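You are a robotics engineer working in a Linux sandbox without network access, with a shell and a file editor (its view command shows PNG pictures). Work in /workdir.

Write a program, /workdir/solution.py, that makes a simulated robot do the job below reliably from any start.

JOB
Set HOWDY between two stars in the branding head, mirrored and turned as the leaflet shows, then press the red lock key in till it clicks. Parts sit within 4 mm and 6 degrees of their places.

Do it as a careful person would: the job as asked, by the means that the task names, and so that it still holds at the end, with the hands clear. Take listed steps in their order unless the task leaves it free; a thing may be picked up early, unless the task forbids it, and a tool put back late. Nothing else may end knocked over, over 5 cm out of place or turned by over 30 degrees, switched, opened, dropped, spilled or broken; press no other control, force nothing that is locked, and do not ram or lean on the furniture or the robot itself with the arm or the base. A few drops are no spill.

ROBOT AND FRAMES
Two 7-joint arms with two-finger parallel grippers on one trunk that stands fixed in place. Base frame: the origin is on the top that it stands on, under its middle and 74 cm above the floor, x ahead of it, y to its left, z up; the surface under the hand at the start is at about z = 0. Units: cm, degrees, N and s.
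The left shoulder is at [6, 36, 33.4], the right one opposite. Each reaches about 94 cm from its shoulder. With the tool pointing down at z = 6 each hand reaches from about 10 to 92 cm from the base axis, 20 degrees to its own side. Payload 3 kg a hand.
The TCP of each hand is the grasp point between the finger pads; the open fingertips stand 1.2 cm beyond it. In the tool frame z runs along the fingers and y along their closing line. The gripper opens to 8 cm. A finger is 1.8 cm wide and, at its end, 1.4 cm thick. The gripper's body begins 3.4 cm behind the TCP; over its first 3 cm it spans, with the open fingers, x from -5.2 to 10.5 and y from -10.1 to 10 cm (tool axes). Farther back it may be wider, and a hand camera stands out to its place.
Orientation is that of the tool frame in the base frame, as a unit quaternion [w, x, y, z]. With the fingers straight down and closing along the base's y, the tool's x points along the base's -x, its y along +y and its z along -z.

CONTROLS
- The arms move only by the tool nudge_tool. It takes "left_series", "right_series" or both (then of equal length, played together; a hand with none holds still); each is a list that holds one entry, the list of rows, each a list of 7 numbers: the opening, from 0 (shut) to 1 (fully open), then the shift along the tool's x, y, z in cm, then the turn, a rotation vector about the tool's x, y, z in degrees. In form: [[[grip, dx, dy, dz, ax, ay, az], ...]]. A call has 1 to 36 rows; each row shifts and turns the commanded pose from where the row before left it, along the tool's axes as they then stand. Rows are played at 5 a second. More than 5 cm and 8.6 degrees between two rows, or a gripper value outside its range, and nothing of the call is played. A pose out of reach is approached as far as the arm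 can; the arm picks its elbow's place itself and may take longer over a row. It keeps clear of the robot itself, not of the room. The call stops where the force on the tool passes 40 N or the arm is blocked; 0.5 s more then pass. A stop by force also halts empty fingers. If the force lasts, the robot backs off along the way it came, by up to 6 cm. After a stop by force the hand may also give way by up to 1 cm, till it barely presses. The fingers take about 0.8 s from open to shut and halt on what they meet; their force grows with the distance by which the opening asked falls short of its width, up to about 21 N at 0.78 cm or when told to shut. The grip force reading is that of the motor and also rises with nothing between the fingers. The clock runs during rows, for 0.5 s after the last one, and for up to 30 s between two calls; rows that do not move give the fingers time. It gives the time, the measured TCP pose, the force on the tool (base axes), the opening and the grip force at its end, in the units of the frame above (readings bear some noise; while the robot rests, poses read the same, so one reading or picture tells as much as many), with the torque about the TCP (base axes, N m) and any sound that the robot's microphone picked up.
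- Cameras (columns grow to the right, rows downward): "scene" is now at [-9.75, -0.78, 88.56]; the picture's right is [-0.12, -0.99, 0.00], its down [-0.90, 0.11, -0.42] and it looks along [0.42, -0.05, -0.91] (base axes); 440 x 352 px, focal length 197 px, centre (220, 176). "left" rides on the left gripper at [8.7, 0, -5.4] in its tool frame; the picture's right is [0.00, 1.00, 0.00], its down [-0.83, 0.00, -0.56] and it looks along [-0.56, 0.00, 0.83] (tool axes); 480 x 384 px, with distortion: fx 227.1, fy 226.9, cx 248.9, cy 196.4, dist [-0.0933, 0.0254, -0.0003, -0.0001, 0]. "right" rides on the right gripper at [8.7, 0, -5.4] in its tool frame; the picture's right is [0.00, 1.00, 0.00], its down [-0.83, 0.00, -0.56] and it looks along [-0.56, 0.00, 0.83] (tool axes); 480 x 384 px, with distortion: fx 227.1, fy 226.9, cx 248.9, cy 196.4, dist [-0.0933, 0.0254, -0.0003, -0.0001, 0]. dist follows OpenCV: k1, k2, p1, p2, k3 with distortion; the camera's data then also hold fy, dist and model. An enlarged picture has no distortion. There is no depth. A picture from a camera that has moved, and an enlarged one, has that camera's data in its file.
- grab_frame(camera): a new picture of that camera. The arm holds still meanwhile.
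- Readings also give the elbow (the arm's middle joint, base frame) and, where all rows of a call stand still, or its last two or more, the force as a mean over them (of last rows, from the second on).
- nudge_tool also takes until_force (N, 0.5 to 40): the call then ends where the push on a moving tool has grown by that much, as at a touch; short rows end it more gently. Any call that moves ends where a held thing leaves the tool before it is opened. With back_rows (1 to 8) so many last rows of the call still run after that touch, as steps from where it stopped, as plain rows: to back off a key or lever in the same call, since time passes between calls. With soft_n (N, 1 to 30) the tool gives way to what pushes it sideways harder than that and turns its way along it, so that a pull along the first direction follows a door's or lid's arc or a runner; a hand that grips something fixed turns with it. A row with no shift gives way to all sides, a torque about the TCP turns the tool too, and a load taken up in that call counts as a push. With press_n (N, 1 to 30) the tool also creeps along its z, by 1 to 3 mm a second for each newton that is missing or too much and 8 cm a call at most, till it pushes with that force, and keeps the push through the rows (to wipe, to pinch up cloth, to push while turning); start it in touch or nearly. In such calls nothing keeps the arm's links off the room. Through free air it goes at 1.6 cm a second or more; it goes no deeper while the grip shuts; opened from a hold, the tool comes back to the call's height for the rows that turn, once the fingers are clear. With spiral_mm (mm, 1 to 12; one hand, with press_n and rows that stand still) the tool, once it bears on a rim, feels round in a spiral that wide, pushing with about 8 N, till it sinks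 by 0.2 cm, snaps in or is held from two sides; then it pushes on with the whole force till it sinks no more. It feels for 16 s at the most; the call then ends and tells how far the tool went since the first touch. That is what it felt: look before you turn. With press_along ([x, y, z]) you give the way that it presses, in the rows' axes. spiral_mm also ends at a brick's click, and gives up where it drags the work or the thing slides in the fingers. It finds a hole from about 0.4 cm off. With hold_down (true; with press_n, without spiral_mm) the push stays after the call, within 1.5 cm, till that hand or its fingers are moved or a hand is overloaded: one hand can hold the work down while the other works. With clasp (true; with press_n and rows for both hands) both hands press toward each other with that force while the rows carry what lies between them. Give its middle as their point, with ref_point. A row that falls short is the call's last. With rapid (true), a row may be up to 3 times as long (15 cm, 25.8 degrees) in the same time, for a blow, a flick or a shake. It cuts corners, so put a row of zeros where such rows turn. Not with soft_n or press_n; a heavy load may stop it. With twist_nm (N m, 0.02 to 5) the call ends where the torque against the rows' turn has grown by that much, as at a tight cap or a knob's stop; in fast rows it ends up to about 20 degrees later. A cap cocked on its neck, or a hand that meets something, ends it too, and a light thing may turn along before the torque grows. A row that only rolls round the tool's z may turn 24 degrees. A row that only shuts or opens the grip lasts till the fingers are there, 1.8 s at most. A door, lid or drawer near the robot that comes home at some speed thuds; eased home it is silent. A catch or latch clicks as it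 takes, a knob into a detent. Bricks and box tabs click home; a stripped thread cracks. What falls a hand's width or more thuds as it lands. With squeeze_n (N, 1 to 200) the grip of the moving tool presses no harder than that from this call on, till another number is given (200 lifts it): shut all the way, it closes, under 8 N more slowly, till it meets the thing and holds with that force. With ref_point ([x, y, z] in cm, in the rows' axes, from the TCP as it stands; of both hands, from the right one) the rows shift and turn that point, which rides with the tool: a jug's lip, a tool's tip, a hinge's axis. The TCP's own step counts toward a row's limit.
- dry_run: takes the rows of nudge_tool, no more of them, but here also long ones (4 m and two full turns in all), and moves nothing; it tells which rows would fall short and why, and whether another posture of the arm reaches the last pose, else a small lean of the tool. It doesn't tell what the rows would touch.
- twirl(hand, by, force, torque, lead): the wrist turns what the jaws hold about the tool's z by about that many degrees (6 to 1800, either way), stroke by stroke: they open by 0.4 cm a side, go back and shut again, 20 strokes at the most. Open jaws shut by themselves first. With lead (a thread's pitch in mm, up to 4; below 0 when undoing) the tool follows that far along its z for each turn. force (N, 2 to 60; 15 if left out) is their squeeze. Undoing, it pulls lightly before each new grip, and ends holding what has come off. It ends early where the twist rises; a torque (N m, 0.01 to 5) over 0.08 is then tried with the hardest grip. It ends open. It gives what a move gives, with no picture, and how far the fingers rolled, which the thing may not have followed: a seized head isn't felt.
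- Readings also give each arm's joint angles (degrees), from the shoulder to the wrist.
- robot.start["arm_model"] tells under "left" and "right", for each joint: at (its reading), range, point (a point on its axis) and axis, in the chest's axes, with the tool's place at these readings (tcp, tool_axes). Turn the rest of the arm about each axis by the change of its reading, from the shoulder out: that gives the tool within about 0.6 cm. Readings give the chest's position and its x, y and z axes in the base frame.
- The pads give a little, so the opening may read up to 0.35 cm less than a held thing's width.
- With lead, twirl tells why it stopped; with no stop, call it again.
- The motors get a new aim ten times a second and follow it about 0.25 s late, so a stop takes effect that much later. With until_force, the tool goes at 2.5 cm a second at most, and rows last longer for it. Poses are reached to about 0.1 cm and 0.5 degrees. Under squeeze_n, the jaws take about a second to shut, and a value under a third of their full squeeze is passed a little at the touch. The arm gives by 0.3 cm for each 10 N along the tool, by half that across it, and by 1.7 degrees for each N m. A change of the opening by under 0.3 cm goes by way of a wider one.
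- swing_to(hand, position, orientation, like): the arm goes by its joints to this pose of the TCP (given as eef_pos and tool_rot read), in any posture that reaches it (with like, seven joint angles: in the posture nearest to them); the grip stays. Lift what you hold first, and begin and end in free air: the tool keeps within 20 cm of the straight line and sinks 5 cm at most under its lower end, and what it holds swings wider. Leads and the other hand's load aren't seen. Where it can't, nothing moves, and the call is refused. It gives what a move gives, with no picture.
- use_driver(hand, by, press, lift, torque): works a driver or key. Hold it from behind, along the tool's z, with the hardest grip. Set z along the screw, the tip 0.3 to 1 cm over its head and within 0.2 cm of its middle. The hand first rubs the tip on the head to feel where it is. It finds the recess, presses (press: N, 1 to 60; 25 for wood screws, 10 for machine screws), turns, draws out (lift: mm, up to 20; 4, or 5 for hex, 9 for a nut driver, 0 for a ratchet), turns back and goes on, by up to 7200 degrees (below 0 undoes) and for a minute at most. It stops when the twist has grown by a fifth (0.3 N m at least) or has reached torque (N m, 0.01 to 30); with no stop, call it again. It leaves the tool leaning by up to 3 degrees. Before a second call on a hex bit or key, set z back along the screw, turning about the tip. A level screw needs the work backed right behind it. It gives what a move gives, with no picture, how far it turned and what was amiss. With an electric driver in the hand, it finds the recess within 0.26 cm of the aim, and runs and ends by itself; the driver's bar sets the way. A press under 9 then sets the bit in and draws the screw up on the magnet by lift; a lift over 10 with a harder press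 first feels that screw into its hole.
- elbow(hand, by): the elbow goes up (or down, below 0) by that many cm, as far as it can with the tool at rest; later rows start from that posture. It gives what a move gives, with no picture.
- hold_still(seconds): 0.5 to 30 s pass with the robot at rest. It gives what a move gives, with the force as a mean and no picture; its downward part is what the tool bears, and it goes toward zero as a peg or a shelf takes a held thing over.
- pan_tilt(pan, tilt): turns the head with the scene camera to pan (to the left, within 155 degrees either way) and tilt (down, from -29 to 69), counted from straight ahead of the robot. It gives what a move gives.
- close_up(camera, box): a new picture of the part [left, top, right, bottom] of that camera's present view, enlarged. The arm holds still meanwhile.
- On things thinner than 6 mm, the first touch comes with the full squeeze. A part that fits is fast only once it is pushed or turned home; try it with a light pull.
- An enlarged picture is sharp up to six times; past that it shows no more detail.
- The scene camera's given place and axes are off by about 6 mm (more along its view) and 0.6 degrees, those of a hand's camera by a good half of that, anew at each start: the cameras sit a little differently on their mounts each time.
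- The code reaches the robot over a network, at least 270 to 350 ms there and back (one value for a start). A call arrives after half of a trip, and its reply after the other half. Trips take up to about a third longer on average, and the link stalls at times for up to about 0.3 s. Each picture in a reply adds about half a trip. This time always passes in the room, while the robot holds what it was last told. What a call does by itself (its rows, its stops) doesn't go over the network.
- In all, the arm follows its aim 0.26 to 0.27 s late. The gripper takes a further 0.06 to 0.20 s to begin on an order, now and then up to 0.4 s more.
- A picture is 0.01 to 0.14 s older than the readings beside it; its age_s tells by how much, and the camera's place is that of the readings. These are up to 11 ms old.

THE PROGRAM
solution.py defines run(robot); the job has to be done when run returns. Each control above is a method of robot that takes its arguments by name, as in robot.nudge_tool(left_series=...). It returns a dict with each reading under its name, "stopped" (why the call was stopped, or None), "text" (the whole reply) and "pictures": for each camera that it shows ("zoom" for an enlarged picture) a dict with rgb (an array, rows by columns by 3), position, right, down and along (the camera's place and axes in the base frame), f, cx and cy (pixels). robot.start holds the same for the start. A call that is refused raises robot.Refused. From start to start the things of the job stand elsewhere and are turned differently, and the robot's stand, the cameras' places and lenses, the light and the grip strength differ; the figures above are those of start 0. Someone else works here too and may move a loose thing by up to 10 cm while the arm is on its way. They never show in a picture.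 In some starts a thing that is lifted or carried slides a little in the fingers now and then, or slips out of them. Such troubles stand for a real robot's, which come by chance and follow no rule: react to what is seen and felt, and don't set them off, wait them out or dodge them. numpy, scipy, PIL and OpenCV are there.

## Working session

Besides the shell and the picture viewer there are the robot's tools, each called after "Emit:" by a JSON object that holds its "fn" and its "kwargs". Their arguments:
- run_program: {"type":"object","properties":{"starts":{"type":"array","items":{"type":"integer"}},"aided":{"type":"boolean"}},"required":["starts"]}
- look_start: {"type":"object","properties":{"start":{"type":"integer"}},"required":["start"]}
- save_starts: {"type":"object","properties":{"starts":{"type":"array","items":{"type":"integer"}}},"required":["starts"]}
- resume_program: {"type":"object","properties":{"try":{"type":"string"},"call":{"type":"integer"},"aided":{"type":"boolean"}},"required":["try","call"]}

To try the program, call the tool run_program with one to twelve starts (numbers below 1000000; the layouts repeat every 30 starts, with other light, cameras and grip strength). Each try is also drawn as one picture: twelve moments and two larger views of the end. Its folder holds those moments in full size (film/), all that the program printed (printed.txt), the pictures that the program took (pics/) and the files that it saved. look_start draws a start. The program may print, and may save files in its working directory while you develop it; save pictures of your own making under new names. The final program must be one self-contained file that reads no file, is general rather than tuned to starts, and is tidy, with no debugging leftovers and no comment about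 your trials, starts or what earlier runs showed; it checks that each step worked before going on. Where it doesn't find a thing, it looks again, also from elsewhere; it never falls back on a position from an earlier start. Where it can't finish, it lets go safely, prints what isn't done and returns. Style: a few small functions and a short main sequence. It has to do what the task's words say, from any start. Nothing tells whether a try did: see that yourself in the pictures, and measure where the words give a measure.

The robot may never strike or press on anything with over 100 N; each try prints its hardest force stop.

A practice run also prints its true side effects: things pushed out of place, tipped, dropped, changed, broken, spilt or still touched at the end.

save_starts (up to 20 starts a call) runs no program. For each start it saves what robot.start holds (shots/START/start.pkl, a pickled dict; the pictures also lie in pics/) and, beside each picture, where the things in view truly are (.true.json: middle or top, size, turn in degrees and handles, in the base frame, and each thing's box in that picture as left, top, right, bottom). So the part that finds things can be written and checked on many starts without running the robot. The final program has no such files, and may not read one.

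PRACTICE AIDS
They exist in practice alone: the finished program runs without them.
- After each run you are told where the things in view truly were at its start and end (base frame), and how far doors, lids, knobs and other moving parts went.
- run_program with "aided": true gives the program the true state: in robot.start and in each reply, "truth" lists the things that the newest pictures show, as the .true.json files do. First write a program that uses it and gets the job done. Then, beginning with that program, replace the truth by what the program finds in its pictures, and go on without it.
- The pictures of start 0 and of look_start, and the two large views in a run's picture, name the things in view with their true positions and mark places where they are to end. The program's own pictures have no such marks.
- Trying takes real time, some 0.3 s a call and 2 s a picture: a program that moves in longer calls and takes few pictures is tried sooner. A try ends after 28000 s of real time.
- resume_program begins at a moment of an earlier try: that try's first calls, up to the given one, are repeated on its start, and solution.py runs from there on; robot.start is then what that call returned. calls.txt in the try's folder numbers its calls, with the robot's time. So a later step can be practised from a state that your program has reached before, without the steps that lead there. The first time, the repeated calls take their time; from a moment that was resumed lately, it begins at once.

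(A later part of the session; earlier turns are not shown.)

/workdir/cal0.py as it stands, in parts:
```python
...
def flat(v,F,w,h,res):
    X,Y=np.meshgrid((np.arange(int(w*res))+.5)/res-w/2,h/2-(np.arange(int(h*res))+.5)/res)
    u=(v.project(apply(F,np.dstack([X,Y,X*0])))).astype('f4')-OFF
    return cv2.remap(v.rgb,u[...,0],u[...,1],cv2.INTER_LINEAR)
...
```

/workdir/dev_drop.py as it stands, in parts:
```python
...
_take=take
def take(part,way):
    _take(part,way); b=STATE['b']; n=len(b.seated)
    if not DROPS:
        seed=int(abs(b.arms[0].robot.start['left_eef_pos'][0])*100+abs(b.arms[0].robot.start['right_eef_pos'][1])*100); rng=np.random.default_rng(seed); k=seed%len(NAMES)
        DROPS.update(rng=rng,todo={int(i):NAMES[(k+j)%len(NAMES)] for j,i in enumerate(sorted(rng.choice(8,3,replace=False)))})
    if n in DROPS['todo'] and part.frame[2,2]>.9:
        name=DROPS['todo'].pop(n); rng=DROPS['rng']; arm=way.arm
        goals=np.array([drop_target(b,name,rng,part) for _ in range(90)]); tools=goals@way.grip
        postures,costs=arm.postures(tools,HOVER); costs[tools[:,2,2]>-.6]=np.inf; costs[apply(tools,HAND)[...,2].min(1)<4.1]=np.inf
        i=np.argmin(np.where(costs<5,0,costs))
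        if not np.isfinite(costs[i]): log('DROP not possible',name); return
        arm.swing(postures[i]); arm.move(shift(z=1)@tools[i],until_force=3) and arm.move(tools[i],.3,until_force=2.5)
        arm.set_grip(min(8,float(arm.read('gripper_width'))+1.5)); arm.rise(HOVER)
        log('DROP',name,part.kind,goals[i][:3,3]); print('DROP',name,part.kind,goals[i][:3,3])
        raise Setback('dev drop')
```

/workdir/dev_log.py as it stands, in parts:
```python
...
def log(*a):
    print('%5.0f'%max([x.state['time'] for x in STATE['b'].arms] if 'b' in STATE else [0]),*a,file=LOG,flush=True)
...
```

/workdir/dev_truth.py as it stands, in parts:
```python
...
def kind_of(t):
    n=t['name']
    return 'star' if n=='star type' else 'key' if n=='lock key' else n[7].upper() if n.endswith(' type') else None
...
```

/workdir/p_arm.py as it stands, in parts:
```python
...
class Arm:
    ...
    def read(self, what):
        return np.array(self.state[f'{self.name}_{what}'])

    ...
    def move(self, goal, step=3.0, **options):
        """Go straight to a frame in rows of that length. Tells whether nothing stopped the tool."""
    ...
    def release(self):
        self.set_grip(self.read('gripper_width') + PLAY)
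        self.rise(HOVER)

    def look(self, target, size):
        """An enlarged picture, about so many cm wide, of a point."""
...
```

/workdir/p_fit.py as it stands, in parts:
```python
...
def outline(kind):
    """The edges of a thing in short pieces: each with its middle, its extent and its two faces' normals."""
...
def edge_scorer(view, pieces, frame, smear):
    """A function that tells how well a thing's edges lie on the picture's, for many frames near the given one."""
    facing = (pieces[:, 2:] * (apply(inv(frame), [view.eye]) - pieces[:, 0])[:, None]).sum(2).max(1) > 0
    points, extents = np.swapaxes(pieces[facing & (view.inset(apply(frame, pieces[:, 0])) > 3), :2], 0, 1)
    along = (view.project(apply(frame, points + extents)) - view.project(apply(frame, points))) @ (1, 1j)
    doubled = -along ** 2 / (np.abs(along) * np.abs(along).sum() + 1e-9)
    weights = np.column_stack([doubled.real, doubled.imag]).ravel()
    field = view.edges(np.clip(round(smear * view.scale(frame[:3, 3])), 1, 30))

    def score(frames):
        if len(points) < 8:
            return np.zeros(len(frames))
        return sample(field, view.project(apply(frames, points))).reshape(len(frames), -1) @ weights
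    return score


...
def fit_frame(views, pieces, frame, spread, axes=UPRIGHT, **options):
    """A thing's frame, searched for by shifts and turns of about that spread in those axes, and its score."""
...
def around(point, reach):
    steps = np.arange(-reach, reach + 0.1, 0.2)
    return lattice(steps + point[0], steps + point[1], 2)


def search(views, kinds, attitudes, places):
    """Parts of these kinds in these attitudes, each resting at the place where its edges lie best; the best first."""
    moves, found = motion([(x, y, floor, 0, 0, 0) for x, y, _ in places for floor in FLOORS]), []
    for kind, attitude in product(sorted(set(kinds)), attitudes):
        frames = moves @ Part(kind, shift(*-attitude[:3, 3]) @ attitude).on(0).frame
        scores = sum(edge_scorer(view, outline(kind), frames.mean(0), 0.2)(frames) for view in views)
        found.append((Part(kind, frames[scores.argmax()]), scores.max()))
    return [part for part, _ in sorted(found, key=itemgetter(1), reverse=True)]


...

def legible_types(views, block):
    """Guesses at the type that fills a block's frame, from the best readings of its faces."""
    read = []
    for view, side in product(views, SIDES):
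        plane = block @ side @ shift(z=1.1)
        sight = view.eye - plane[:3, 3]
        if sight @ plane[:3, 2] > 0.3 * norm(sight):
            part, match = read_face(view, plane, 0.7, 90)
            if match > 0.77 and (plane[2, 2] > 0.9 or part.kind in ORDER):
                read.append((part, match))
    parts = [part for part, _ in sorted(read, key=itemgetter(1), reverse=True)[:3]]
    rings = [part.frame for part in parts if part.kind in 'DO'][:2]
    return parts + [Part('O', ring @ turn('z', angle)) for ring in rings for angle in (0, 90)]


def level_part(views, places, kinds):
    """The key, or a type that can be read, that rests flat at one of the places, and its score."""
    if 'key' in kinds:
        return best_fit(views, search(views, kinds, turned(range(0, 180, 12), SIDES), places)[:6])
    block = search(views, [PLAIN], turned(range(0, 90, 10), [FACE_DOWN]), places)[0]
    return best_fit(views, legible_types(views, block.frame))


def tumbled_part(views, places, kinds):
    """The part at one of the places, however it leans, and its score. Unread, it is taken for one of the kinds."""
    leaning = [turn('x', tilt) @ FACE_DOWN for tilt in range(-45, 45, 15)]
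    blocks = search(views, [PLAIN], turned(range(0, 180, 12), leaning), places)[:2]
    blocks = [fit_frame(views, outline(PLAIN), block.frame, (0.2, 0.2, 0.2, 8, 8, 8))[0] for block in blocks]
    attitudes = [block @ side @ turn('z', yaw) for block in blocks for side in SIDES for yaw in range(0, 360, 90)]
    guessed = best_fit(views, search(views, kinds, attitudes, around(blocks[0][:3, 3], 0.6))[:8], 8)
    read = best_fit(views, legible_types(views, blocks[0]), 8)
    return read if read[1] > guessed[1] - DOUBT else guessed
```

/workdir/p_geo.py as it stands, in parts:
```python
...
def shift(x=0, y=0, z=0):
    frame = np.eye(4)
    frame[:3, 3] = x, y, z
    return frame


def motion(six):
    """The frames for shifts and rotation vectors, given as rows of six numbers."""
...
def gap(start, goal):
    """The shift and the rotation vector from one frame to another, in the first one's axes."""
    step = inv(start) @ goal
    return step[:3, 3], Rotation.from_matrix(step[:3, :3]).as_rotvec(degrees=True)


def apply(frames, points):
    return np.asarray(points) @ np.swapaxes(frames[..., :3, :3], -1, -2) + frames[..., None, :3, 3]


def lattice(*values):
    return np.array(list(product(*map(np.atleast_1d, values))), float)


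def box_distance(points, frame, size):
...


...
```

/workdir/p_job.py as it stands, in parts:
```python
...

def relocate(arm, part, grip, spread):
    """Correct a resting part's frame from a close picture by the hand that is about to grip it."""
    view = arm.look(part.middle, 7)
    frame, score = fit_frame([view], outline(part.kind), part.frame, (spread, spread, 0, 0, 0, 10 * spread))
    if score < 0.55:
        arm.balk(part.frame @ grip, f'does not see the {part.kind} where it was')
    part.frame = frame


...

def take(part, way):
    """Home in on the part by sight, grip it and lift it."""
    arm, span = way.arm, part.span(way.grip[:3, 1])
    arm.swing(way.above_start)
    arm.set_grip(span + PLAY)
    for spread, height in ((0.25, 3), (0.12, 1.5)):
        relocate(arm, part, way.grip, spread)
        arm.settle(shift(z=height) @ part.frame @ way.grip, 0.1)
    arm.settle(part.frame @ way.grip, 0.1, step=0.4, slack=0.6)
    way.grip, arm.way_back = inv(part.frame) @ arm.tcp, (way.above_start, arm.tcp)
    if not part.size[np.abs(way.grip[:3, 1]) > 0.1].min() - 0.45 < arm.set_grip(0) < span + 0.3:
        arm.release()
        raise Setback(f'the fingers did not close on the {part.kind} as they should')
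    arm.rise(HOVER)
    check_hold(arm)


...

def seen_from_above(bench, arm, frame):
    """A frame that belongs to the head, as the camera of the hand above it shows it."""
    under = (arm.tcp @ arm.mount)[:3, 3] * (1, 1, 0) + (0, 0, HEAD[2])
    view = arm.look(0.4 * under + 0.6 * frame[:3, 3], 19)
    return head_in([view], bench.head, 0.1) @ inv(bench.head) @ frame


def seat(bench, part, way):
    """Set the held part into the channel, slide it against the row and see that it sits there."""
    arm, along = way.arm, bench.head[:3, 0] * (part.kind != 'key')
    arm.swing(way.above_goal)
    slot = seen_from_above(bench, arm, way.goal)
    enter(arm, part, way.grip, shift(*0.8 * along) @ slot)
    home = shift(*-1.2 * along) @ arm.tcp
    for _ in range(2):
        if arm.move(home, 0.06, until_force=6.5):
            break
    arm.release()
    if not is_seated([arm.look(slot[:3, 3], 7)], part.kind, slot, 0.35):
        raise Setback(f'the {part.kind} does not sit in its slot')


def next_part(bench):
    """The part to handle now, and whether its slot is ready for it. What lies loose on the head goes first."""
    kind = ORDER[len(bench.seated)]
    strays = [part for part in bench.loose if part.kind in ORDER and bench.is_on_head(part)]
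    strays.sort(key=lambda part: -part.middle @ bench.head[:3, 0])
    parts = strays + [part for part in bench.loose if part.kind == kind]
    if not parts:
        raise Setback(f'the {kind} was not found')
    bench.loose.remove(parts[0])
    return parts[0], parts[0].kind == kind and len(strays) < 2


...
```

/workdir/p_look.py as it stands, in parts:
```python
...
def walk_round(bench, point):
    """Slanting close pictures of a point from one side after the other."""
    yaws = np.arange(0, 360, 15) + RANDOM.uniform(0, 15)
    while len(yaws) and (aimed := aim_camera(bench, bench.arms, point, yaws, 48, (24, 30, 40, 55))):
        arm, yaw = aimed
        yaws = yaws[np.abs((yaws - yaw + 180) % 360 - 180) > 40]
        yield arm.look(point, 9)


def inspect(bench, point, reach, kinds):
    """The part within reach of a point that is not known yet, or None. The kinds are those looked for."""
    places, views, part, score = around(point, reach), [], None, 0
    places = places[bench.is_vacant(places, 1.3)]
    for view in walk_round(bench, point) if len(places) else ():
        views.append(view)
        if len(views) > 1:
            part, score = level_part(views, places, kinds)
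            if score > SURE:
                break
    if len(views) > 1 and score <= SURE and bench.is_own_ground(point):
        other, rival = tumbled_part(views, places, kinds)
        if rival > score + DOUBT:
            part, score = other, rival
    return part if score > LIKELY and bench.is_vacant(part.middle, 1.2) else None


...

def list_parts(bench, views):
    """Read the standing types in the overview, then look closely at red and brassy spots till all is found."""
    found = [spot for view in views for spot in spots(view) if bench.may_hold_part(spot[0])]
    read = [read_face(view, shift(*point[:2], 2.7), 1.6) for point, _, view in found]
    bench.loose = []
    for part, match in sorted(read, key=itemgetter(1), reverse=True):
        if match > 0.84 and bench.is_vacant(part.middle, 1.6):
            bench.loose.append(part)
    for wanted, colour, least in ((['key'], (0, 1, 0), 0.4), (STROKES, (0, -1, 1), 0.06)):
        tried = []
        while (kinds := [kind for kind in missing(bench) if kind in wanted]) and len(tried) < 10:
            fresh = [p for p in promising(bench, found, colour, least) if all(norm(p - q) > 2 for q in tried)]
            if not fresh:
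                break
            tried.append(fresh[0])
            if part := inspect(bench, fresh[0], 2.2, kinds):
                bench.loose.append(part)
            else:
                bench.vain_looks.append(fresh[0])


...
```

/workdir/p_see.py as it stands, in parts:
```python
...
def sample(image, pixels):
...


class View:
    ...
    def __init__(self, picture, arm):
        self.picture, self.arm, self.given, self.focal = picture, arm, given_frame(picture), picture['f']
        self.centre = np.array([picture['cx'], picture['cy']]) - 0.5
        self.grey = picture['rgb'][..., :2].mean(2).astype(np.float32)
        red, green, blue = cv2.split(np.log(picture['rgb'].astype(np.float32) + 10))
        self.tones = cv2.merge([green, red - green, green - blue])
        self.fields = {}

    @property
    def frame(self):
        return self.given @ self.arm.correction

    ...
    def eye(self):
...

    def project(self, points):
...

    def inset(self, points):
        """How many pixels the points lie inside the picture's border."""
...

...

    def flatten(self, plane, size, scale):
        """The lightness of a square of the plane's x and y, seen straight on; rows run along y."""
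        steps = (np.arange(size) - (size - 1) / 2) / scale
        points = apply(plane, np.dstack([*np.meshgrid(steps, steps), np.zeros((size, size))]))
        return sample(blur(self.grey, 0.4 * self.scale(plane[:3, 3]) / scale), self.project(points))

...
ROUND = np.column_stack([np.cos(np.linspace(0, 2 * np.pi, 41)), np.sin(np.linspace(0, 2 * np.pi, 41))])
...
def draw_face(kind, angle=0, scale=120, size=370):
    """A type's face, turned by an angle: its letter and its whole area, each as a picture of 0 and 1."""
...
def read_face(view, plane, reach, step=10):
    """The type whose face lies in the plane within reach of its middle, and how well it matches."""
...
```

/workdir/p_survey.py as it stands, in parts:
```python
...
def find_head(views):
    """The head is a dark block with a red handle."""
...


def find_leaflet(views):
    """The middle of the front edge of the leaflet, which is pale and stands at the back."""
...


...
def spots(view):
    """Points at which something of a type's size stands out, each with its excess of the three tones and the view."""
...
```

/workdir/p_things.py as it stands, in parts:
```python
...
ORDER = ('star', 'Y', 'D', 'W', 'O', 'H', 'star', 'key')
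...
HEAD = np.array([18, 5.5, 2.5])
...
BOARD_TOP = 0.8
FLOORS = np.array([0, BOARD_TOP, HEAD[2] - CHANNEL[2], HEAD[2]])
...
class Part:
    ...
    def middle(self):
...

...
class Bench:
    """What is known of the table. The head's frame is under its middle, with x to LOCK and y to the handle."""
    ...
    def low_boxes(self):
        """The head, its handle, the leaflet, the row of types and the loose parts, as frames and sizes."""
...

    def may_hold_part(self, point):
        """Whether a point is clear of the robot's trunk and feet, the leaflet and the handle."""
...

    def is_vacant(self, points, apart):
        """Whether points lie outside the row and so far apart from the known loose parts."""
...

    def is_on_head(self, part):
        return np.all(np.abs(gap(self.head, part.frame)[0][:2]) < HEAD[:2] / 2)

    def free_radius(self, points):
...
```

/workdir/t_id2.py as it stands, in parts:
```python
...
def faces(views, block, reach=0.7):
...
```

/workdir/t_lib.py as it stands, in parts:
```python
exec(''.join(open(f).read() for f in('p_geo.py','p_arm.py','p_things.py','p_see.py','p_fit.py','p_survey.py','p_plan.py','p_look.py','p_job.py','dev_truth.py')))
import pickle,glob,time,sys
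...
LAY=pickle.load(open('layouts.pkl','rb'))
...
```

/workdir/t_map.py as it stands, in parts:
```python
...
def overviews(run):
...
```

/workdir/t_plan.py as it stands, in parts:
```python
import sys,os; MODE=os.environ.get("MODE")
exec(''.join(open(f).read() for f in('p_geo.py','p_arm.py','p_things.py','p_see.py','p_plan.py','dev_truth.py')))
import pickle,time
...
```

```bash
cd /workdir; cat > t_read.py <<'E'
exec(open('t_map.py').read().split("if __name__")[0])
out=[]
for run in sorted(glob.glob(sys.argv[2])):
    n=int(run.split('start')[1]); T=LAY[n%30]
    try: OV=overviews(run)
    except Exception: continue
    for k,V in list(enumerate(OV))[:8:2]:
        found=[s for v in V for s in spots(v)]
        for p,e,v in found:
            part,m=read_face(v,shift(*p[:2],2.7),1.6)
            if m>0.78:
                fr,s=fit_frame([v],outline(part.kind),part.frame,(0.2,0.2,0.5,0,0,4))
                top=part.frame@shift(z=1.12); flat=v.flatten(top,37,12); let,area=[cv2.resize(a,(37,37),interpolation=cv2.INTER_AREA) for a in draw_face(part.kind)]
                hi=flat[let>.7].mean(); dark=(cv2.dilate(let,np.ones((3,3)))<.1)&(area>.5); lo=flat[dark].mean(); lo9=np.percentile(flat[dark],90); hi1=np.percentile(flat[let>.7],10)
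                true=any(kind_of(t)==part.kind and norm(np.array(t['centre'][:2])-part.middle[:2])<2 for t in T)
                out.append((run,k,part.kind,part.middle,m,s,true,hi,lo,hi1,lo9,cv2.resize(v.flatten(top,60,12),(90,90))))
pickle.dump(out,open(sys.argv[1],'wb'))
E
export OMP_NUM_THREADS=1; (time python3 t_read.py r1.pkl 'runs/029*') 2>&1 | tail -4 & (python3 t_read.py r2.pkl 'runs/02[23]*') 2>&1 | tail -3; wait; ls -d runs/02[0-3]* | wc -l
```

```text
real	8m42.781s
user	8m5.412s
sys	0m7.080s
26
```

```bash
cd /workdir; cat > t_read2.py <<'E'
import pickle,numpy as np,cv2
R=pickle.load(open('r1.pkl','rb'))+pickle.load(open('r2.pkl','rb'))
print(len(R))
q=lambda a:np.percentile(a,[0,2,10,50,90,98,100]).round(2) if len(a) else ''
for kind in ['L','E','A','Y','D','W','O','H','star']:
    for true in (True,False):
        S=[r for r in R if r[2]==kind and r[6]==true and r[4]>0.84]
        print(kind,true,len(S),'match',q([r[4] for r in S]),'edge',q([r[5] for r in S]),'ratio',q([r[7]/r[8] for r in S]))
S=[r for r in R if r[2] in 'LEA' and not r[6] and r[4]>0.84]; S.sort(key=lambda r:-r[5])
I=[]
for r in S[:84]:
    im=cv2.cvtColor(r[11].astype('u1'),cv2.COLOR_GRAY2BGR)[::-1].copy(); im=cv2.resize(im,(110,110)); cv2.putText(im,'%s %.2f %.2f'%(r[2],r[4],r[5]),(1,12),0,.4,(0,255,255),1); cv2.putText(im,'%.1f'%(r[7]/r[8]),(1,105),0,.4,(0,255,255),1); I.append(im)
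I+=[I[0]*0]*(-len(I)%14); cv2.imwrite('pics/a.png',np.vstack([np.hstack(I[i:i+14]) for i in range(0,len(I),14)]))
E
python3 t_read2.py
```

```text
3012
L True 154 match [0.84 0.87 0.91 0.93 0.95 0.96 0.96] edge [0.47 0.5  0.55 0.6  0.66 0.71 0.79] ratio [3.7  3.87 4.23 5.14 5.82 6.09 8.93]
L False 238 match [0.84 0.84 0.84 0.85 0.86 0.88 0.89] edge [0.11 0.15 0.18 0.27 0.39 0.49 0.6 ] ratio [ 2.47  3.15  3.4   4.22  5.44  6.76 11.26]
E True 124 match [0.85 0.85 0.87 0.9  0.93 0.94 0.95] edge [0.53 0.55 0.57 0.62 0.68 0.7  0.74] ratio [3.9  4.02 4.47 5.11 6.1  7.61 9.25]
E False 0 match  edge  ratio 
A True 121 match [0.88 0.9  0.91 0.92 0.96 0.97 0.97] edge [0.54 0.55 0.59 0.64 0.67 0.69 0.7 ] ratio [3.74 4.01 4.18 4.68 5.39 5.72 6.08]
A False 0 match  edge  ratio 
Y True 51 match [0.85 0.87 0.89 0.92 0.94 0.96 0.96] edge [0.51 0.52 0.56 0.61 0.65 0.68 0.71] ratio [2.98 3.22 3.55 4.21 5.77 5.96 5.98]
Y False 61 match [0.87 0.88 0.89 0.94 0.95 0.96 0.97] edge [0.47 0.49 0.52 0.58 0.64 0.66 0.66] ratio [3.52 3.72 3.82 4.59 5.2  6.46 6.65]
D True 53 match [0.86 0.9  0.9  0.92 0.94 0.95 0.95] edge [0.58 0.62 0.64 0.68 0.71 0.73 0.74] ratio [3.05 3.47 3.72 4.53 5.24 6.37 6.59]
D False 66 match [0.88 0.89 0.9  0.91 0.93 0.94 0.95] edge [0.63 0.64 0.65 0.7  0.73 0.76 0.78] ratio [3.26 3.56 3.89 4.43 5.26 5.74 6.58]
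W True 88 match [0.89 0.89 0.9  0.93 0.96 0.96 0.97] edge [0.57 0.58 0.6  0.63 0.67 0.71 0.72] ratio [3.29 3.31 3.79 4.53 6.27 8.04 8.69]
W False 47 match [0.88 0.88 0.9  0.93 0.95 0.96 0.96] edge [0.57 0.57 0.59 0.62 0.67 0.69 0.71] ratio [3.74 3.78 4.09 4.76 5.74 6.34 6.4 ]
O True 104 match [0.85 0.9  0.91 0.93 0.95 0.96 0.96] edge [0.58 0.64 0.66 0.69 0.72 0.75 0.76] ratio [2.89 3.   3.46 4.19 5.1  5.59 5.89]
O False 45 match [0.88 0.88 0.9  0.92 0.94 0.95 0.95] edge [0.61 0.62 0.65 0.71 0.73 0.74 0.74] ratio [3.74 3.9  3.98 4.59 5.11 5.46 5.48]
H True 93 match [0.88 0.89 0.9  0.92 0.94 0.96 0.96] edge [0.59 0.59 0.61 0.65 0.69 0.7  0.71] ratio [3.4  3.49 3.83 4.37 5.16 5.83 6.52]
H False 27 match [0.89 0.89 0.89 0.93 0.95 0.95 0.96] edge [0.54 0.54 0.58 0.7  0.72 0.74 0.74] ratio [4.39 4.42 4.49 4.9  5.33 5.67 5.72]
star True 132 match [0.91 0.92 0.93 0.94 0.96 0.96 0.97] edge [0.2  0.21 0.23 0.57 0.63 0.67 0.68] ratio [3.19 3.32 3.51 4.21 5.49 6.45 8.68]
star False 167 match [0.85 0.89 0.91 0.93 0.95 0.96 0.97] edge [0.19 0.2  0.23 0.44 0.6  0.64 0.66] ratio [3.11 3.42 3.73 4.35 5.28 6.72 7.38]
```

View /workdir/pics/a.png

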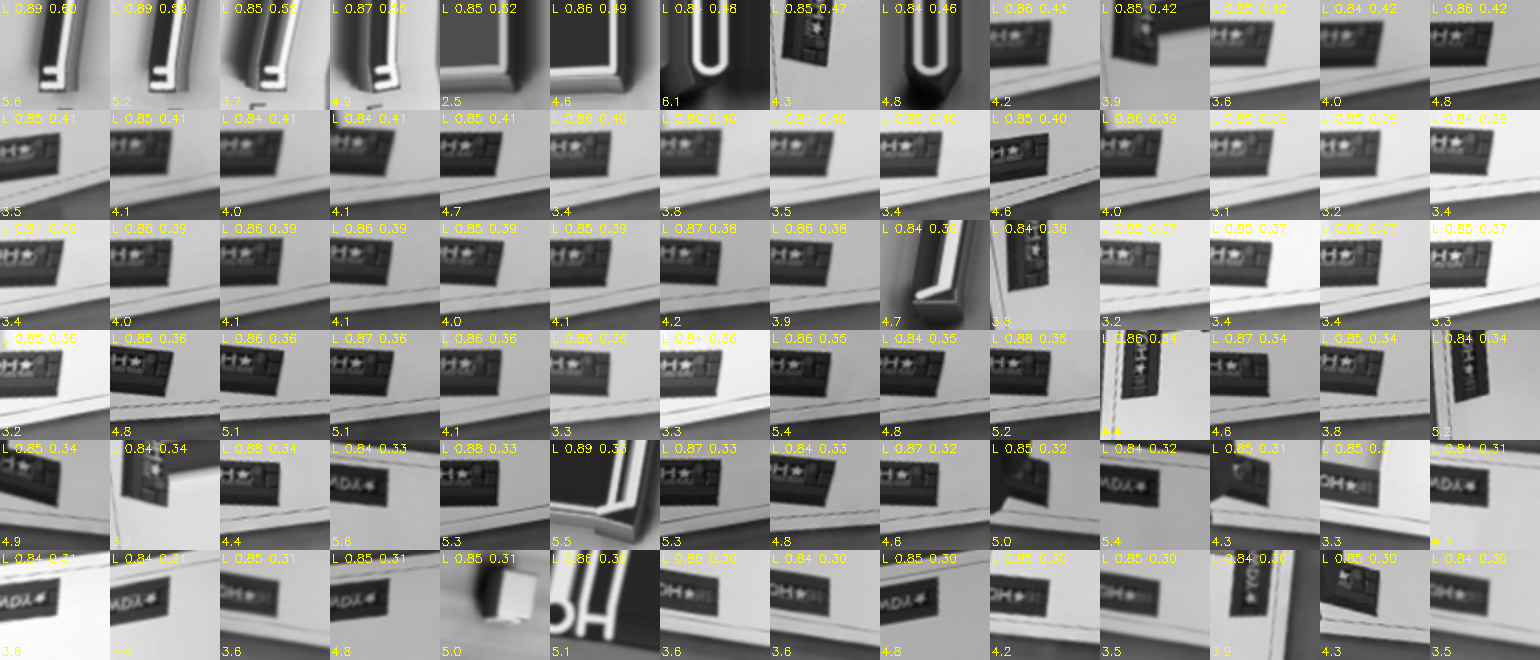

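```bash
cd /workdir; sed -n 233,334p runs/029_start19/log.txt | grep -v -E "is_seated|head_in|key" | cut -c1-190; for r in 7 18; do echo == $r; grep -B12 -A16 "does not sit in its slot" runs/029_start$r/log.txt | cut -c1-200; done
```

```text
 1982 SETBACK dev drop
 2089    best_fit 7 8 star s 0.94 [33.03  3.38  3.31] [-0.4  0.8  0.6] -59 #135
 2089    best_fit 7 3 star s 0.94 [33.03  3.39  3.31] [-0.4  0.8  0.6] -59 #136
 2089    inspect [33.49  3.76  2.  ] 2.2 ['star'] -> star
 2145    best_fit 8 8 star s 0.96 [33.04  3.4   3.29] [-0.4  0.8  0.5] -58 #137
 2145    best_fit 8 3 star s 0.96 [33.04  3.4   3.29] [-0.4  0.8  0.5] -58 #138
 2145    inspect [33.03  3.39  3.31] 1.4 ['star'] -> star
 2145 PLAN star right cost 5.1 last False [ 29.   -34.75   1.3 ] lean -0 grip [-0.93  1.96  1.4 ] [ 56.   6.  -0. 142.   0.  32.  24.]
 2167    relocate s 1.08 [-0.03 -0.02  0.  ] [-0.   0.1  0.1] #139
 2171    relocate s 1.05 [ 0.01  0.03 -0.04] [ 0. -0. -0.] #140
 2179      grip 0.01
 2183 SETBACK the fingers did not close on the star as they should
 2274    best_fit 5 1 star s 0.23 [33.4   3.26  2.6 ] [0. 1. 0.] -56 #150
 2288    best_fit 7 8 star s 0.87 [33.21  3.24  3.24] [-0.3  0.8  0.4] -57 #151
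 2288    best_fit 7 2 star s 0.87 [33.21  3.24  3.24] [-0.3  0.8  0.4] -57 #152
 2288    inspect [33.55  3.54  2.  ] 2.2 ['star'] -> star
 2324    best_fit 5 1 star s 0.23 [33.84  3.35  3.57] [-1.  0. -0.] 30 #153
 2336    best_fit 6 1 star s 0.21 [33.86  3.36  3.57] [-1.  0. -0.] 15 #154
 2347    best_fit 7 1 star s 0.20 [33.62  3.37  3.57] [-1.  0. -0.] -26 #155
 2347    best_fit 7 8 star s 0.92 [33.21  3.23  3.24] [-0.3  0.8  0.5] -57 #156
 2347    best_fit 7 3 star s 0.92 [33.21  3.24  3.24] [-0.3  0.8  0.5] -57 #157
 2347    inspect [33.21  3.24  3.24] 1.4 ['star'] -> star
 2347 PLAN star right cost 4.5 last False [ 29.   -34.75   1.3 ] lean -0 grip [-0.71  2.1   1.12] [ 55.   7.  -0. 142.   0.  32.  22.]
 2368    relocate s 1.08 [-0.04 -0.02  0.01] [-0.   0.1  0. ] #158
 2372    relocate s 1.07 [-0.01  0.01 -0.02] [-0.   0.1  0. ] #159
 2378      grip 0.0
 2382 SETBACK the fingers did not close on the star as they should
 2501    best_fit 7 8 star s 0.92 [33.21  3.32  3.23] [-0.3  0.8  0.5] -60 #169
 2501    best_fit 7 3 star s 0.92 [33.21  3.32  3.23] [-0.3  0.8  0.5] -60 #170
 2501    inspect [33.64  3.64  2.  ] 2.2 ['star'] -> star
 2544    best_fit 5 1 star s 0.22 [33.66  3.47  3.58] [-1. -0.  0.] 0 #171
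 2566    best_fit 7 8 star s 0.93 [33.21  3.31  3.21] [-0.3  0.8  0.5] -61 #172
 2566    best_fit 7 3 star s 0.93 [33.21  3.31  3.21] [-0.3  0.8  0.5] -61 #173
 2566    inspect [33.21  3.32  3.23] 1.4 ['star'] -> star
 2566 PLAN star right cost 4.3 last False [ 29.   -34.75   1.3 ] lean -0 grip [-0.64  2.08  1.19] [ 55.   7.  -0. 142.   0.  32.  26.]
 2586    relocate s 1.09 [-0.01  0.   -0.01] [-0.1  0.4  0.3] #174
 2591    relocate s 1.09 [-0.01  0.01 -0.02] [-0.  0.  0.] #175
 2599      grip 0.0
 2603 SETBACK the fingers did not close on the star as they should
 2700    swing off by 18 [ 55.  -2.   7. 155. -31.  19.  75.] [ 73.  -2. -11. 155. -33.  20.  76.]
 2710    best_fit 6 1 H s 0.31 [33.34  3.96  2.48] [-1. -0. -0.] 42 #185
 2716    best_fit 7 1 H s 0.27 [33.33  3.95  2.48] [-1. -0. -0.] -59 #186
 2716    best_fit 7 8 star s 0.90 [33.39  3.84  3.03] [-0.   0.8  0.6] -85 #187
 2716    best_fit 7 3 star s 0.90 [33.39  3.84  3.03] [-0.   0.8  0.6] -85 #188
 2716    inspect [33.79  4.14  2.  ] 2.2 ['star'] -> star
 2765    best_fit 6 1 H s 0.30 [33.44  3.95  2.48] [-1.  0.  0.] 96 #189
 2778    best_fit 7 1 H s 0.33 [33.34  3.91  3.38] [-1.  0.  0.] -143 #190
 2778    best_fit 7 8 star s 0.94 [33.4   3.85  3.03] [-0.   0.8  0.6] -85 #191
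 2778    best_fit 7 3 star s 0.94 [33.4   3.85  3.03] [-0.   0.8  0.6] -85 #192
 2778    inspect [33.39  3.84  3.03] 1.4 ['star'] -> star
 2778 PLAN star right cost 3.5 last False [ 29.   -34.75   1.26] lean -0 grip [-0.01  1.85  1.37] [ 56.   8.  -0. 141.   0.  31.  50.]
 2799    relocate s 1.11 [-0.   -0.01  0.02] [-0.   0.4  0.3] #193
 2803    relocate s 1.09 [-0.02  0.04 -0.05] [ 0. -0. -0.] #194
 2809      grip 2.1
 2824      move right {'until_force': 2.5} step 0.2 left [-0.01 -0.03 -0.55] F [-0.2  0.5 -0.2] stopped in row 15 (right hand): the forc 
 2837    best_fit 2 2 star s 0.82 [ 29.07 -34.66   1.15] [0. 0. 1.] -90 #195
 2837    inspect [ 29.   -34.75   1.26] 1.4 ['star'] -> star
 2837 PLAN star left cost 2.7 last True [33.39  4.48  2.75] lean -0 grip [ 0.4  -0.    1.33] [ 53.  54.  28.  73. -26.  59.  -6.]
== 7
  642    inspect [ 45.   -55.     1.15] 1.4 ['O'] -> O
  642 PLAN O right cost 2.2 last True [ 33.14 -14.23   2.75] lean 12 grip [ 0.14 -0.    1.49] [-11.   7. -13. 147. -19.  32. -53.]
  648    relocate s 1.04 [-0.05  0.04  0.  ] [ 0.   0.  -0.8] #44
  652    relocate s 1.03 [-0.05 -0.    0.  ] [0.  0.  0.1] #45
  660      grip 1.92
  670    head_in s 0.79 [-0.09  0.01  0.  ] [ 0.   0.  -0.5] #46
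  670    in_hand s 1.00 [0.01 0.03 0.03] [0.  1.2 0. ] #47
  679    in_hand s 0.98 [ 0.03 -0.    0.05] [0.  1.8 0. ] #48
  689      move right {'until_force': 8} step 0.2 left [0.01 0.04 0.07] F [ 0.2  0.3 -0.5] None 
  691      move right {'until_force': 6.5} step 0.06 left [-0.09  1.03 -0.01] F [ 0.  -0.1  0. ] stopped in row 5 (right hand): the force 
  693      move right {'until_force': 6.5} step 0.06 left [-0.04  0.79  0.01] F [-0.6 -1.   0.4] stopped in row 6 (right hand): the force 
  697    is_seated s 1.19 [0.51 0.01 0.16] [ 0.   0.  -0.5] #49
  697 SETBACK the O does not sit in its slot
  752    head_in s 0.73 [-0.19  0.11  0.  ] [0.  0.  0.7] #50
  752    is_seated s 0.65 [ 0.06 -0.07  0.12] [0.  0.  0.6] #51
  752    is_seated s 0.73 [ 0.08 -0.02  0.11] [0.  0.  0.6] #52
  752    is_seated s 0.78 [ 0.06 -0.03  0.1 ] [ 0.   0.  -0.9] #53
  752    is_seated s 0.76 [ 0.11 -0.05  0.12] [0.  0.  0.2] #54
  752    is_seated s 0.83 [ 0.51 -0.01  0.1 ] [ 0.   0.  -0.3] #55
  776    best_fit 2 6 key s 1.00 [ 39.39 -31.49   2.5 ] [0. 0. 1.] -5 #56
  776    inspect [ 39.64 -31.64   2.  ] 2.2 ['key'] -> key
  776 parts [('star', 18.5, -18.2, 1), ('A', 37.6, 15.6, 1), ('L', 30.5, 10.8, 1), ('H', 19.2, -6.0, 1), ('O', 33.0, -15.0, 1), ('E', 37.6, 5.3, 1), ('key', 39.4, -31.5, 1)] seated 4 head [ 33.11 -13.
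  788    best_fit 2 6 O s 0.76 [ 33.14 -14.64   2.75] [0. 0. 1.] 93 #57
  788    inspect [ 33.   -15.     1.58] 1.4 ['O'] -> O
  788 PLAN O left cost 1.7 last True [ 33.16 -14.1    2.75] lean -0 grip [-0.4  -0.    1.33] [ 62.  22.   0. 121.  -0.  37. -25.]
  804    relocate s 0.98 [-0.08 -0.04  0.  ] [-0.  -0.   0.6] #58
  808    relocate s 0.70 [-0.03 -0.02  0.  ] [-0.  -0.   0.5] #59
  816      grip 1.93
  820    head_in s 0.80 [ 0.13 -0.06  0.  ] [0.  0.  0.6] #60
== 18
 1860    inspect [ 39.   -48.5    1.15] 1.4 ['D'] -> D
 1860 PLAN D right cost 2.8 last True [32.22 -1.03  2.75] lean 12 grip [0.14 0.   1.49] [ -5.  -3. -15. 160. -24.  30. -44.]
 1869    relocate s 1.03 [-0.06 -0.    0.  ] [-0.   0.   0.1] #101
 1874    relocate s 1.02 [-0.04  0.01  0.  ] [-0.   0.   0.3] #102
 1880      grip 1.94
 1890    head_in s 0.78 [-0.01  0.03  0.  ] [0. 0. 0.] #103
 1890    in_hand s 0.92 [ 0.04  0.04 -0.19] [-0.   0.1  0. ] #104
 1899    in_hand s 0.91 [ 0.01  0.01 -0.17] [-0.   0.9  0. ] #105
 1905      move right {'until_force': 8} step 0.2 left [-0.01 -0.01  0.01] F [-1.3  0.4  0.2] None 
 1907      move right {'until_force': 6.5} step 0.06 left [0.06 1.15 0.02] F [-0.3  0.1  0.7] stopped in row 3 (right hand): the force 
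 1910      move right {'until_force': 6.5} step 0.06 left [0.06 0.59 0.04] F [-0.9 -0.3  0.2] stopped in row 11 (right hand): the forc 
 1914    is_seated s 1.18 [ 0.35 -0.01  0.24] [ 0.   0.  -0.3] #106
 1914 SETBACK the D does not sit in its slot
 1969    head_in s 0.75 [-0.11  0.07  0.  ] [ 0.   0.  -0.9] #107
 1969    is_seated s 0.62 [-0.02  0.02  0.03] [0.  0.  0.3] #108
 1969    is_seated s 0.74 [0.11 0.01 0.01] [0.  0.  0.1] #109
 1969    is_seated s 0.81 [ 0.25  0.02 -0.  ] [ 0.   0.  -0.4] #110
 1969    is_seated s 0.22 [ 0.19 -0.11 -0.15] [0.  0.  0.6] #111
 1988    best_fit 2 6 key s 0.89 [ 30.66 -27.29   2.5 ] [0. 0. 1.] 44 #112
 1988    inspect [ 30.98 -26.93   2.  ] 2.2 ['key'] -> key
 1988 parts [('O', 40.4, 9.6, 1), ('L', 39.0, 17.9, 1), ('star', 26.9, 9.1, 1), ('W', 34.6, -31.2, 1), ('A', 47.0, 22.1, 1), ('H', 23.9, 25.8, 1), ('E', 45.5, 12.0, 1), ('L', 54.5, -4.1, 1), ('L', 54.
 1998    best_fit 2 2 W s 1.00 [ 34.54 -31.08   1.95] [ 0. -0.  1.] 72 #113
 1998    inspect [ 34.6  -31.2    1.58] 1.4 ['W'] -> W
 1998 PLAN W left cost 2.9 last True [32.13 -3.04  2.75] lean -12 grip [ 0.26 -0.    1.49] [ 62.  42.   5.  91.   8.  39. -49.]
 2015    relocate s 1.09 [0.01 0.04 0.  ] [-0.   0.  -0.3] #114
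 2019    relocate s 1.03 [-0.05  0.01  0.  ] [-0.   0.  -0.2] #115
 2030      grip 1.97
 2048 DROP wedge W [32.44 -3.69  4.9 ]
 2048 SETBACK dev drop
```

```bash
cd /workdir; python3 - <<'E'
import glob,re,numpy as np
rows=[]
for f in sorted(glob.glob('runs/02[2359]*/log.txt')):
    cur=[]
    for l in open(f):
        if "'until_force': 6.5" in l:
            m=re.search(r'left \[(.*?)\] F \[(.*?)\] (\w+)',l[l.index('step'):]); cur.append((round(np.hypot(*map(float,m[1].split()[:2])),2),round(np.hypot(*map(float,m[2].split()[:2])),1),m[3][0]))
        elif 'is_seated' in l and cur:
            rows.append((cur,float(re.search(r'\[(.*?)\]',l)[1].split()[0]),f[5:17])); cur=[]
print(len(rows))
rows=[r for r in rows if r[0][0][0]>0.12]
rows.sort(key=lambda r:-r[0][-1][0])
for r in rows[:25]: print(r)
for r in rows[25::12]: print(r)
E
```

```text
139
([(np.float64(1.03), np.float64(0.1), 's'), (np.float64(0.79), np.float64(1.2), 's')], 0.51, '029_start7/l')
([(np.float64(0.79), np.float64(2.1), 's'), (np.float64(0.78), np.float64(1.3), 's')], 0.33, '025_start27/')
([(np.float64(0.74), np.float64(1.7), 's'), (np.float64(0.74), np.float64(1.5), 's')], 0.12, '029_start11/')
([(np.float64(0.74), np.float64(1.3), 's'), (np.float64(0.74), np.float64(1.8), 's')], -0.07, '029_start7/l')
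([(np.float64(0.72), np.float64(2.6), 's'), (np.float64(0.71), np.float64(1.2), 's')], -0.08, '025_start20/')
([(np.float64(0.69), np.float64(1.7), 's'), (np.float64(0.68), np.float64(1.2), 's')], -0.05, '025_start18/')
([(np.float64(0.7), np.float64(1.8), 's'), (np.float64(0.68), np.float64(2.3), 's')], -0.08, '025_start27/')
([(np.float64(0.67), np.float64(0.9), 's'), (np.float64(0.67), np.float64(1.1), 's')], -0.01, '025_start7/l')
([(np.float64(0.65), np.float64(1.3), 's'), (np.float64(0.65), np.float64(2.9), 's')], -0.04, '029_start20/')
([(np.float64(0.65), np.float64(1.8), 's'), (np.float64(0.65), np.float64(1.9), 's')], -0.09, '029_start20/')
([(np.float64(0.66), np.float64(1.2), 's'), (np.float64(0.64), np.float64(1.0), 's')], -0.02, '025_start20/')
([(np.float64(0.64), np.float64(1.4), 's'), (np.float64(0.64), np.float64(1.9), 's')], -0.13, '025_start27/')
([(np.float64(0.65), np.float64(1.5), 's'), (np.float64(0.64), np.float64(1.1), 's')], 0.0, '029_start3/l')
([(np.float64(0.63), np.float64(1.5), 's'), (np.float64(0.62), np.float64(1.2), 's')], 0.04, '025_start27/')
([(np.float64(0.6), np.float64(1.2), 's'), (np.float64(0.62), np.float64(2.2), 's')], 0.07, '025_start7/l')
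([(np.float64(0.63), np.float64(0.9), 's'), (np.float64(0.61), np.float64(0.6), 's')], -0.02, '025_start19/')
([(np.float64(1.04), np.float64(1.6), 's'), (np.float64(0.61), np.float64(0.9), 's')], 0.07, '029_start3/l')
([(np.float64(0.62), np.float64(0.9), 's'), (np.float64(0.61), np.float64(2.4), 's')], 0.03, '029_start7/l')
([(np.float64(0.6), np.float64(0.3), 's'), (np.float64(0.6), np.float64(0.7), 's')], -0.1, '025_start29/')
([(np.float64(0.6), np.float64(2.1), 's'), (np.float64(0.6), np.float64(2.5), 's')], -0.07, '029_start19/')
([(np.float64(1.15), np.float64(0.3), 's'), (np.float64(0.59), np.float64(0.9), 's')], 0.35, '029_start18/')
([(np.float64(0.6), np.float64(1.3), 's'), (np.float64(0.59), np.float64(2.3), 's')], -0.02, '029_start19/')
([(np.float64(0.6), np.float64(2.1), 's'), (np.float64(0.58), np.float64(1.5), 's')], 0.0, '025_start20/')
([(np.float64(0.59), np.float64(1.2), 's'), (np.float64(0.58), np.float64(1.9), 's')], 0.06, '029_start11/')
([(np.float64(0.59), np.float64(2.7), 's'), (np.float64(0.57), np.float64(2.5), 's')], 0.05, '029_start7/l')
([(np.float64(0.58), np.float64(1.8), 's'), (np.float64(0.56), np.float64(3.6), 's')], -0.02, '025_start29/')
([(np.float64(0.51), np.float64(0.7), 's'), (np.float64(0.51), np.float64(0.9), 's')], -0.03, '025_start19/')
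([(np.float64(0.49), np.float64(0.4), 's'), (np.float64(0.47), np.float64(1.6), 's')], -0.05, '029_start0/l')
([(np.float64(0.43), np.float64(1.0), 's'), (np.float64(0.42), np.float64(1.6), 's')], -0.0, '029_start0/l')
([(np.float64(0.4), np.float64(1.4), 's'), (np.float64(0.38), np.float64(2.0), 's')], -0.23, '029_start18/')
([(np.float64(0.32), np.float64(2.2), 's'), (np.float64(0.31), np.float64(0.6), 's')], 0.16, '025_start18/')
([(np.float64(0.26), np.float64(1.2), 's'), (np.float64(0.25), np.float64(1.8), 's')], 0.11, '025_start3/l')
([(np.float64(0.19), np.float64(3.1), 'N')], 0.02, '025_start29/')
```

```bash
cd /workdir; mkdir -p bak2; cp p_*.py bak2/; python3 - <<'E'
def sub(f,a,b):
    s=open(f).read(); assert s.count(a)==1,(f,a,s.count(a)); open(f,'w').write(s.replace(a,b))
sub('p_see.py',"""        self.fields = {}
""","""        self.fields, self.depth = {}, np.full(self.grey.shape, 999, np.float32)
""")
sub('p_see.py','''    def flatten(self''','''    def hide_behind(self, boxes):
        """Note how far each pixel sees before it meets one of these boxes."""
        pixels = np.dstack(np.indices(self.grey.shape)[::-1])
        rays = np.dstack([(pixels - self.centre) / self.focal, np.ones(self.grey.shape)])
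        for frame, size in boxes:
            camera = inv(frame) @ self.frame
            along = rays @ camera[:3, :3].T + 1e-9
            middle, half = -camera[:3, 3] / along, np.divide(size, 2) / np.abs(along)
            near, far = (middle - half).max(2), (middle + half).min(2)
            np.minimum(self.depth, near, out=self.depth, where=(0 < near) & (near < far))
        return self

    def shows(self, points):
        """Whether no such box hides the points."""
        return sample(self.depth, self.project(points)) > (points - self.eye) @ self.frame[:3, 2] - 0.3

    def flatten(self''')
sub('p_fit.py','''    doubled = -along ** 2 / (np.abs(along) * np.abs(along).sum() + 1e-9)
    weights = np.column_stack([doubled.real, doubled.imag]).ravel()
''','''    doubled = -along ** 2 / (np.abs(along) * np.abs(along).sum() + 1e-9)
    weights = np.column_stack([doubled.real, doubled.imag])
''')
sub('p_fit.py','''        return sample(field, view.project(apply(frames, points))).reshape(len(frames), -1) @ weights
''','''        moved = apply(frames, points)
        shown = view.shows(moved)
        matches = np.einsum('fpk,pk,fp->f', sample(field, view.project(moved)), weights, shown)
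        return matches / np.sqrt(np.maximum(shown @ np.abs(doubled), 0.1))
''')
sub('p_fit.py','''    steps = np.arange(-reach, reach + 0.1, 0.2)
    return lattice(steps + point[0], steps + point[1], 2)
''','''    """Places on every floor within reach of a point."""
    steps = np.arange(-reach, reach + 0.1, 0.2)
    return lattice(steps + point[0], steps + point[1], FLOORS)


def nearest(places, point, count):
    return places[np.argsort(norm((places - point)[:, :2], axis=1))[:count]]
''')
sub('p_fit.py',"motion([(x, y, floor, 0, 0, 0) for x, y, _ in places for floor in FLOORS]), []","motion(places @ np.eye(3, 6)), []")
sub('p_fit.py','''def legible_types(views, block):
    """Guesses at the type that fills a block's frame, from the best readings of its faces."""''','''def legible_types(views, block, places):
    """Guesses at the type that fills a block's frame at one of the places, from the best readings of its faces."""''')
sub('p_fit.py','''        if sight @ plane[:3, 2] > 0.3 * norm(sight):
            part, match = read_face(view, plane, 0.7, 90)
            if match > 0.77 and (plane[2, 2] > 0.9 or part.kind in ORDER):
''','''        if sight @ plane[:3, 2] > 0.3 * norm(sight) and view.shows(plane[None, None, :3, 3]):
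            part, match = read_face(view, plane, 0.7, 90)
            astray = norm((places - part.middle)[:, :2], axis=1).min()
            if match > 0.77 and astray < 0.4 and (plane[2, 2] > 0.9 or part.kind in ORDER):
''')
sub('p_fit.py',"legible_types(views, block.frame))","legible_types(views, block.frame, places))")
sub('p_fit.py',"legible_types(views, blocks[0]), 8)","legible_types(views, blocks[0], places), 8)")
sub('p_fit.py',"around(blocks[0][:3, 3], 0.6))[:8]","nearest(places, blocks[0][:3, 3], 100))[:8]")
sub('p_things.py','''    def is_on_head(self, part):
        return np.all(np.abs(gap(self.head, part.frame)[0][:2]) < HEAD[:2] / 2)
''','''    def is_on_head(self, points):
        return box_distance(points * (1, 1, 0), self.head, HEAD) < 0
''')
sub('p_job.py',"bench.is_on_head(part)]","bench.is_on_head(part.middle)]")
sub('p_look.py',"places = places[bench.is_vacant(places, 1.3)]","places = places[bench.is_vacant(places, 1.3) & (bench.is_on_head(places) == (places[:, 2] > BOARD_TOP))]")
sub('p_look.py',"        yield arm.look(point, 9)\n","        yield arm.look(point, 9).hide_behind(bench.low_boxes())\n")
sub('p_job.py','''def relocate(arm, part, grip, spread):''','''def relocate(bench, arm, part, grip, spread):''')
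sub('p_job.py',"view = arm.look(part.middle, 7)","view = arm.look(part.middle, 7).hide_behind(bench.low_boxes())")
sub('p_job.py',"def take(part, way):","def take(bench, part, way):")
sub('p_job.py',"relocate(arm, part, way.grip, spread)","relocate(bench, arm, part, way.grip, spread)")
sub('p_job.py',"        take(part, way)","        take(bench, part, way)")
sub('p_job.py','''    home = shift(*-1.2 * along) @ arm.tcp
    for _ in range(2):
        if arm.move(home, 0.06, until_force=6.5):
            break
    arm.release()
''','''    slide(arm, shift(*-1.2 * along) @ arm.tcp)
    arm.release()
''')
sub('p_job.py','''def seen_from_above(''','''def slide(arm, goal):
    """Push gently toward a frame till the tool gets no farther."""
    for push in range(6):
        before = arm.tcp
        if arm.move(goal, 0.06, until_force=6.5) or push and norm(gap(before, arm.tcp)[0]) < 0.05:
            break


def seen_from_above(''')
sub('p_look.py','''def list_parts(bench, views):
    """Read the standing types in the overview, then look closely at red and brassy spots till all is found."""
    found = [spot for view in views for spot in spots(view) if bench.may_hold_part(spot[0])]
    read = [read_face(view, shift(*point[:2], 2.7), 1.6) for point, _, view in found]
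    bench.loose = []
    for part, match in sorted(read, key=itemgetter(1), reverse=True):
        if match > 0.84 and bench.is_vacant(part.middle, 1.6):
            bench.loose.append(part)
''','''def add_standing_types(bench, sights, reach):
    """Read the letters near points in their pictures; a weak reading must stand on a block. Gives the new sights."""
    read = [(*read_face(view, shift(*point[:2], 2.7), reach), view) for point, view in sights]
    added = []
    for part, match, view in sorted(read, key=itemgetter(1), reverse=True):
        if match > 0.84 and bench.is_vacant(part.middle, 1.6) and view.inset(part.frame @ (0, 0, 1.1, 1)) > 8:
            if match > 0.9 or fit_frame([view], outline(part.kind), part.frame, (0.2, 0.2, 0.5, 0, 0, 4))[1] > 0.45:
                bench.loose.append(part)
                added.append((part.middle, view))
    return added


def list_parts(bench, views):
    """Read the standing types in the overview, then look closely at red and brassy spots till all is found."""
    found = [spot for view in views for spot in spots(view) if bench.may_hold_part(spot[0])]
    bench.loose = []
    sights = add_standing_types(bench, [(point, view) for point, _, view in found], 1.6)
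    add_standing_types(bench, [(point[:2] + 2.5 * aside, view) for point, view in sights for aside in ROUND[:40:5]], 1)
''')
sub('p_look.py',"view.inset(part.frame @ (0, 0, 1.1, 1)) > 8","view.inset(part.middle + (0, 0, 1.1)) > 8")
sub('dev_drop.py','''def take(part,way):
    _take(part,way); b=STATE['b']; n''','''def take(b,part,way):
    _take(b,part,way); n''')
E
cat > t_stand.py <<'E'
exec(open('t_map.py').read().split("if __name__")[0])
start=pickle.load(open('shots/0/start.pkl','rb'))
inspect=lambda *a:None
for a in sys.argv[1:]:
    V=overviews('runs/'+a.split(':')[0])[int(a.split(':')[1])]
    b=Bench(NS(start=start)); b.head,b.leaflet=find_head(V),find_leaflet(V); b.centre_line=b.head[1,3]; t=time.time()
    list_parts(b,V); print(a,'%.0fs'%(time.time()-t),[(p.kind,*p.middle[:2].round(1).tolist()) for p in b.loose])
E
OMP_NUM_THREADS=1 python3 t_stand.py 029_start27:1 029_start27:7 029_start27:8 029_start29:2 029_start29:3 029_start3:2 029_start3:3 029_start5:0
```

```text
029_start27:1 18s [('W', 22.6, -14.9), ('H', 21.2, 2.3), ('star', 21.6, 38.8), ('O', 51.3, -28.9), ('D', 45.4, 28.7), ('L', 24.7, 33.9), ('Y', 22.1, 10.3), ('A', 32.3, 38.5), ('E', 31.4, 28.2)]
029_start27:7 18s [('H', 21.2, 2.2), ('star', 32.4, 17.6), ('O', 51.4, -28.5), ('L', 24.7, 34.0), ('D', 32.6, 13.5), ('A', 32.3, 38.5), ('E', 31.4, 28.2), ('Y', 32.4, 15.8), ('W', 32.0, 25.8)]
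029_start27:8 16s [('O', 51.4, -28.6), ('L', 24.7, 34.0), ('H', 20.9, 2.3), ('D', 32.6, 13.5), ('A', 32.3, 38.5), ('E', 31.4, 28.2), ('W', 32.0, 25.7), ('star', 32.7, 16.9)]
029_start29:2 18s [('H', 19.6, -0.4), ('star', 32.6, 2.4), ('star', 26.2, -7.8), ('O', 39.8, -17.4), ('L', 22.9, 21.3), ('A', 30.5, 25.7), ('E', 29.5, 15.2), ('W', 18.8, -24.6), ('Y', 32.8, 0.7)]
029_start29:3 17s [('star', 32.5, 2.4), ('O', 40.1, -16.8), ('star', 25.8, -8.0), ('L', 22.9, 21.2), ('H', 19.6, -0.5), ('A', 30.5, 25.7), ('W', 18.7, -24.6), ('E', 29.6, 15.5), ('Y', 32.8, 0.7)]
029_start3:2 15s [('star', 22.7, -31.1), ('L', 30.2, 40.6), ('H', 25.1, 19.9), ('O', 24.2, 11.3), ('A', 37.6, 45.4), ('Y', 31.1, 19.3), ('W', 36.7, 37.0), ('star', 31.0, 21.2), ('E', 37.6, 34.8)]
029_start3:3 15s [('star', 23.0, -31.6), ('O', 24.2, 11.2), ('L', 30.2, 40.1), ('A', 37.6, 45.4), ('Y', 31.1, 19.3), ('W', 36.7, 37.0), ('H', 25.1, 19.9), ('star', 31.0, 21.2), ('E', 37.6, 34.7)]
029_start5:0 15s [('L', 30.7, 20.4), ('W', 48.1, 6.2), ('star', 27.0, -11.2), ('A', 37.9, 25.6), ('Y', 33.8, -27.3), ('D', 51.7, -10.0), ('star', 26.2, -37.0), ('H', 39.7, -1.6), ('E', 37.9, 15.3), ('O', 42.3, -34.5)]
```

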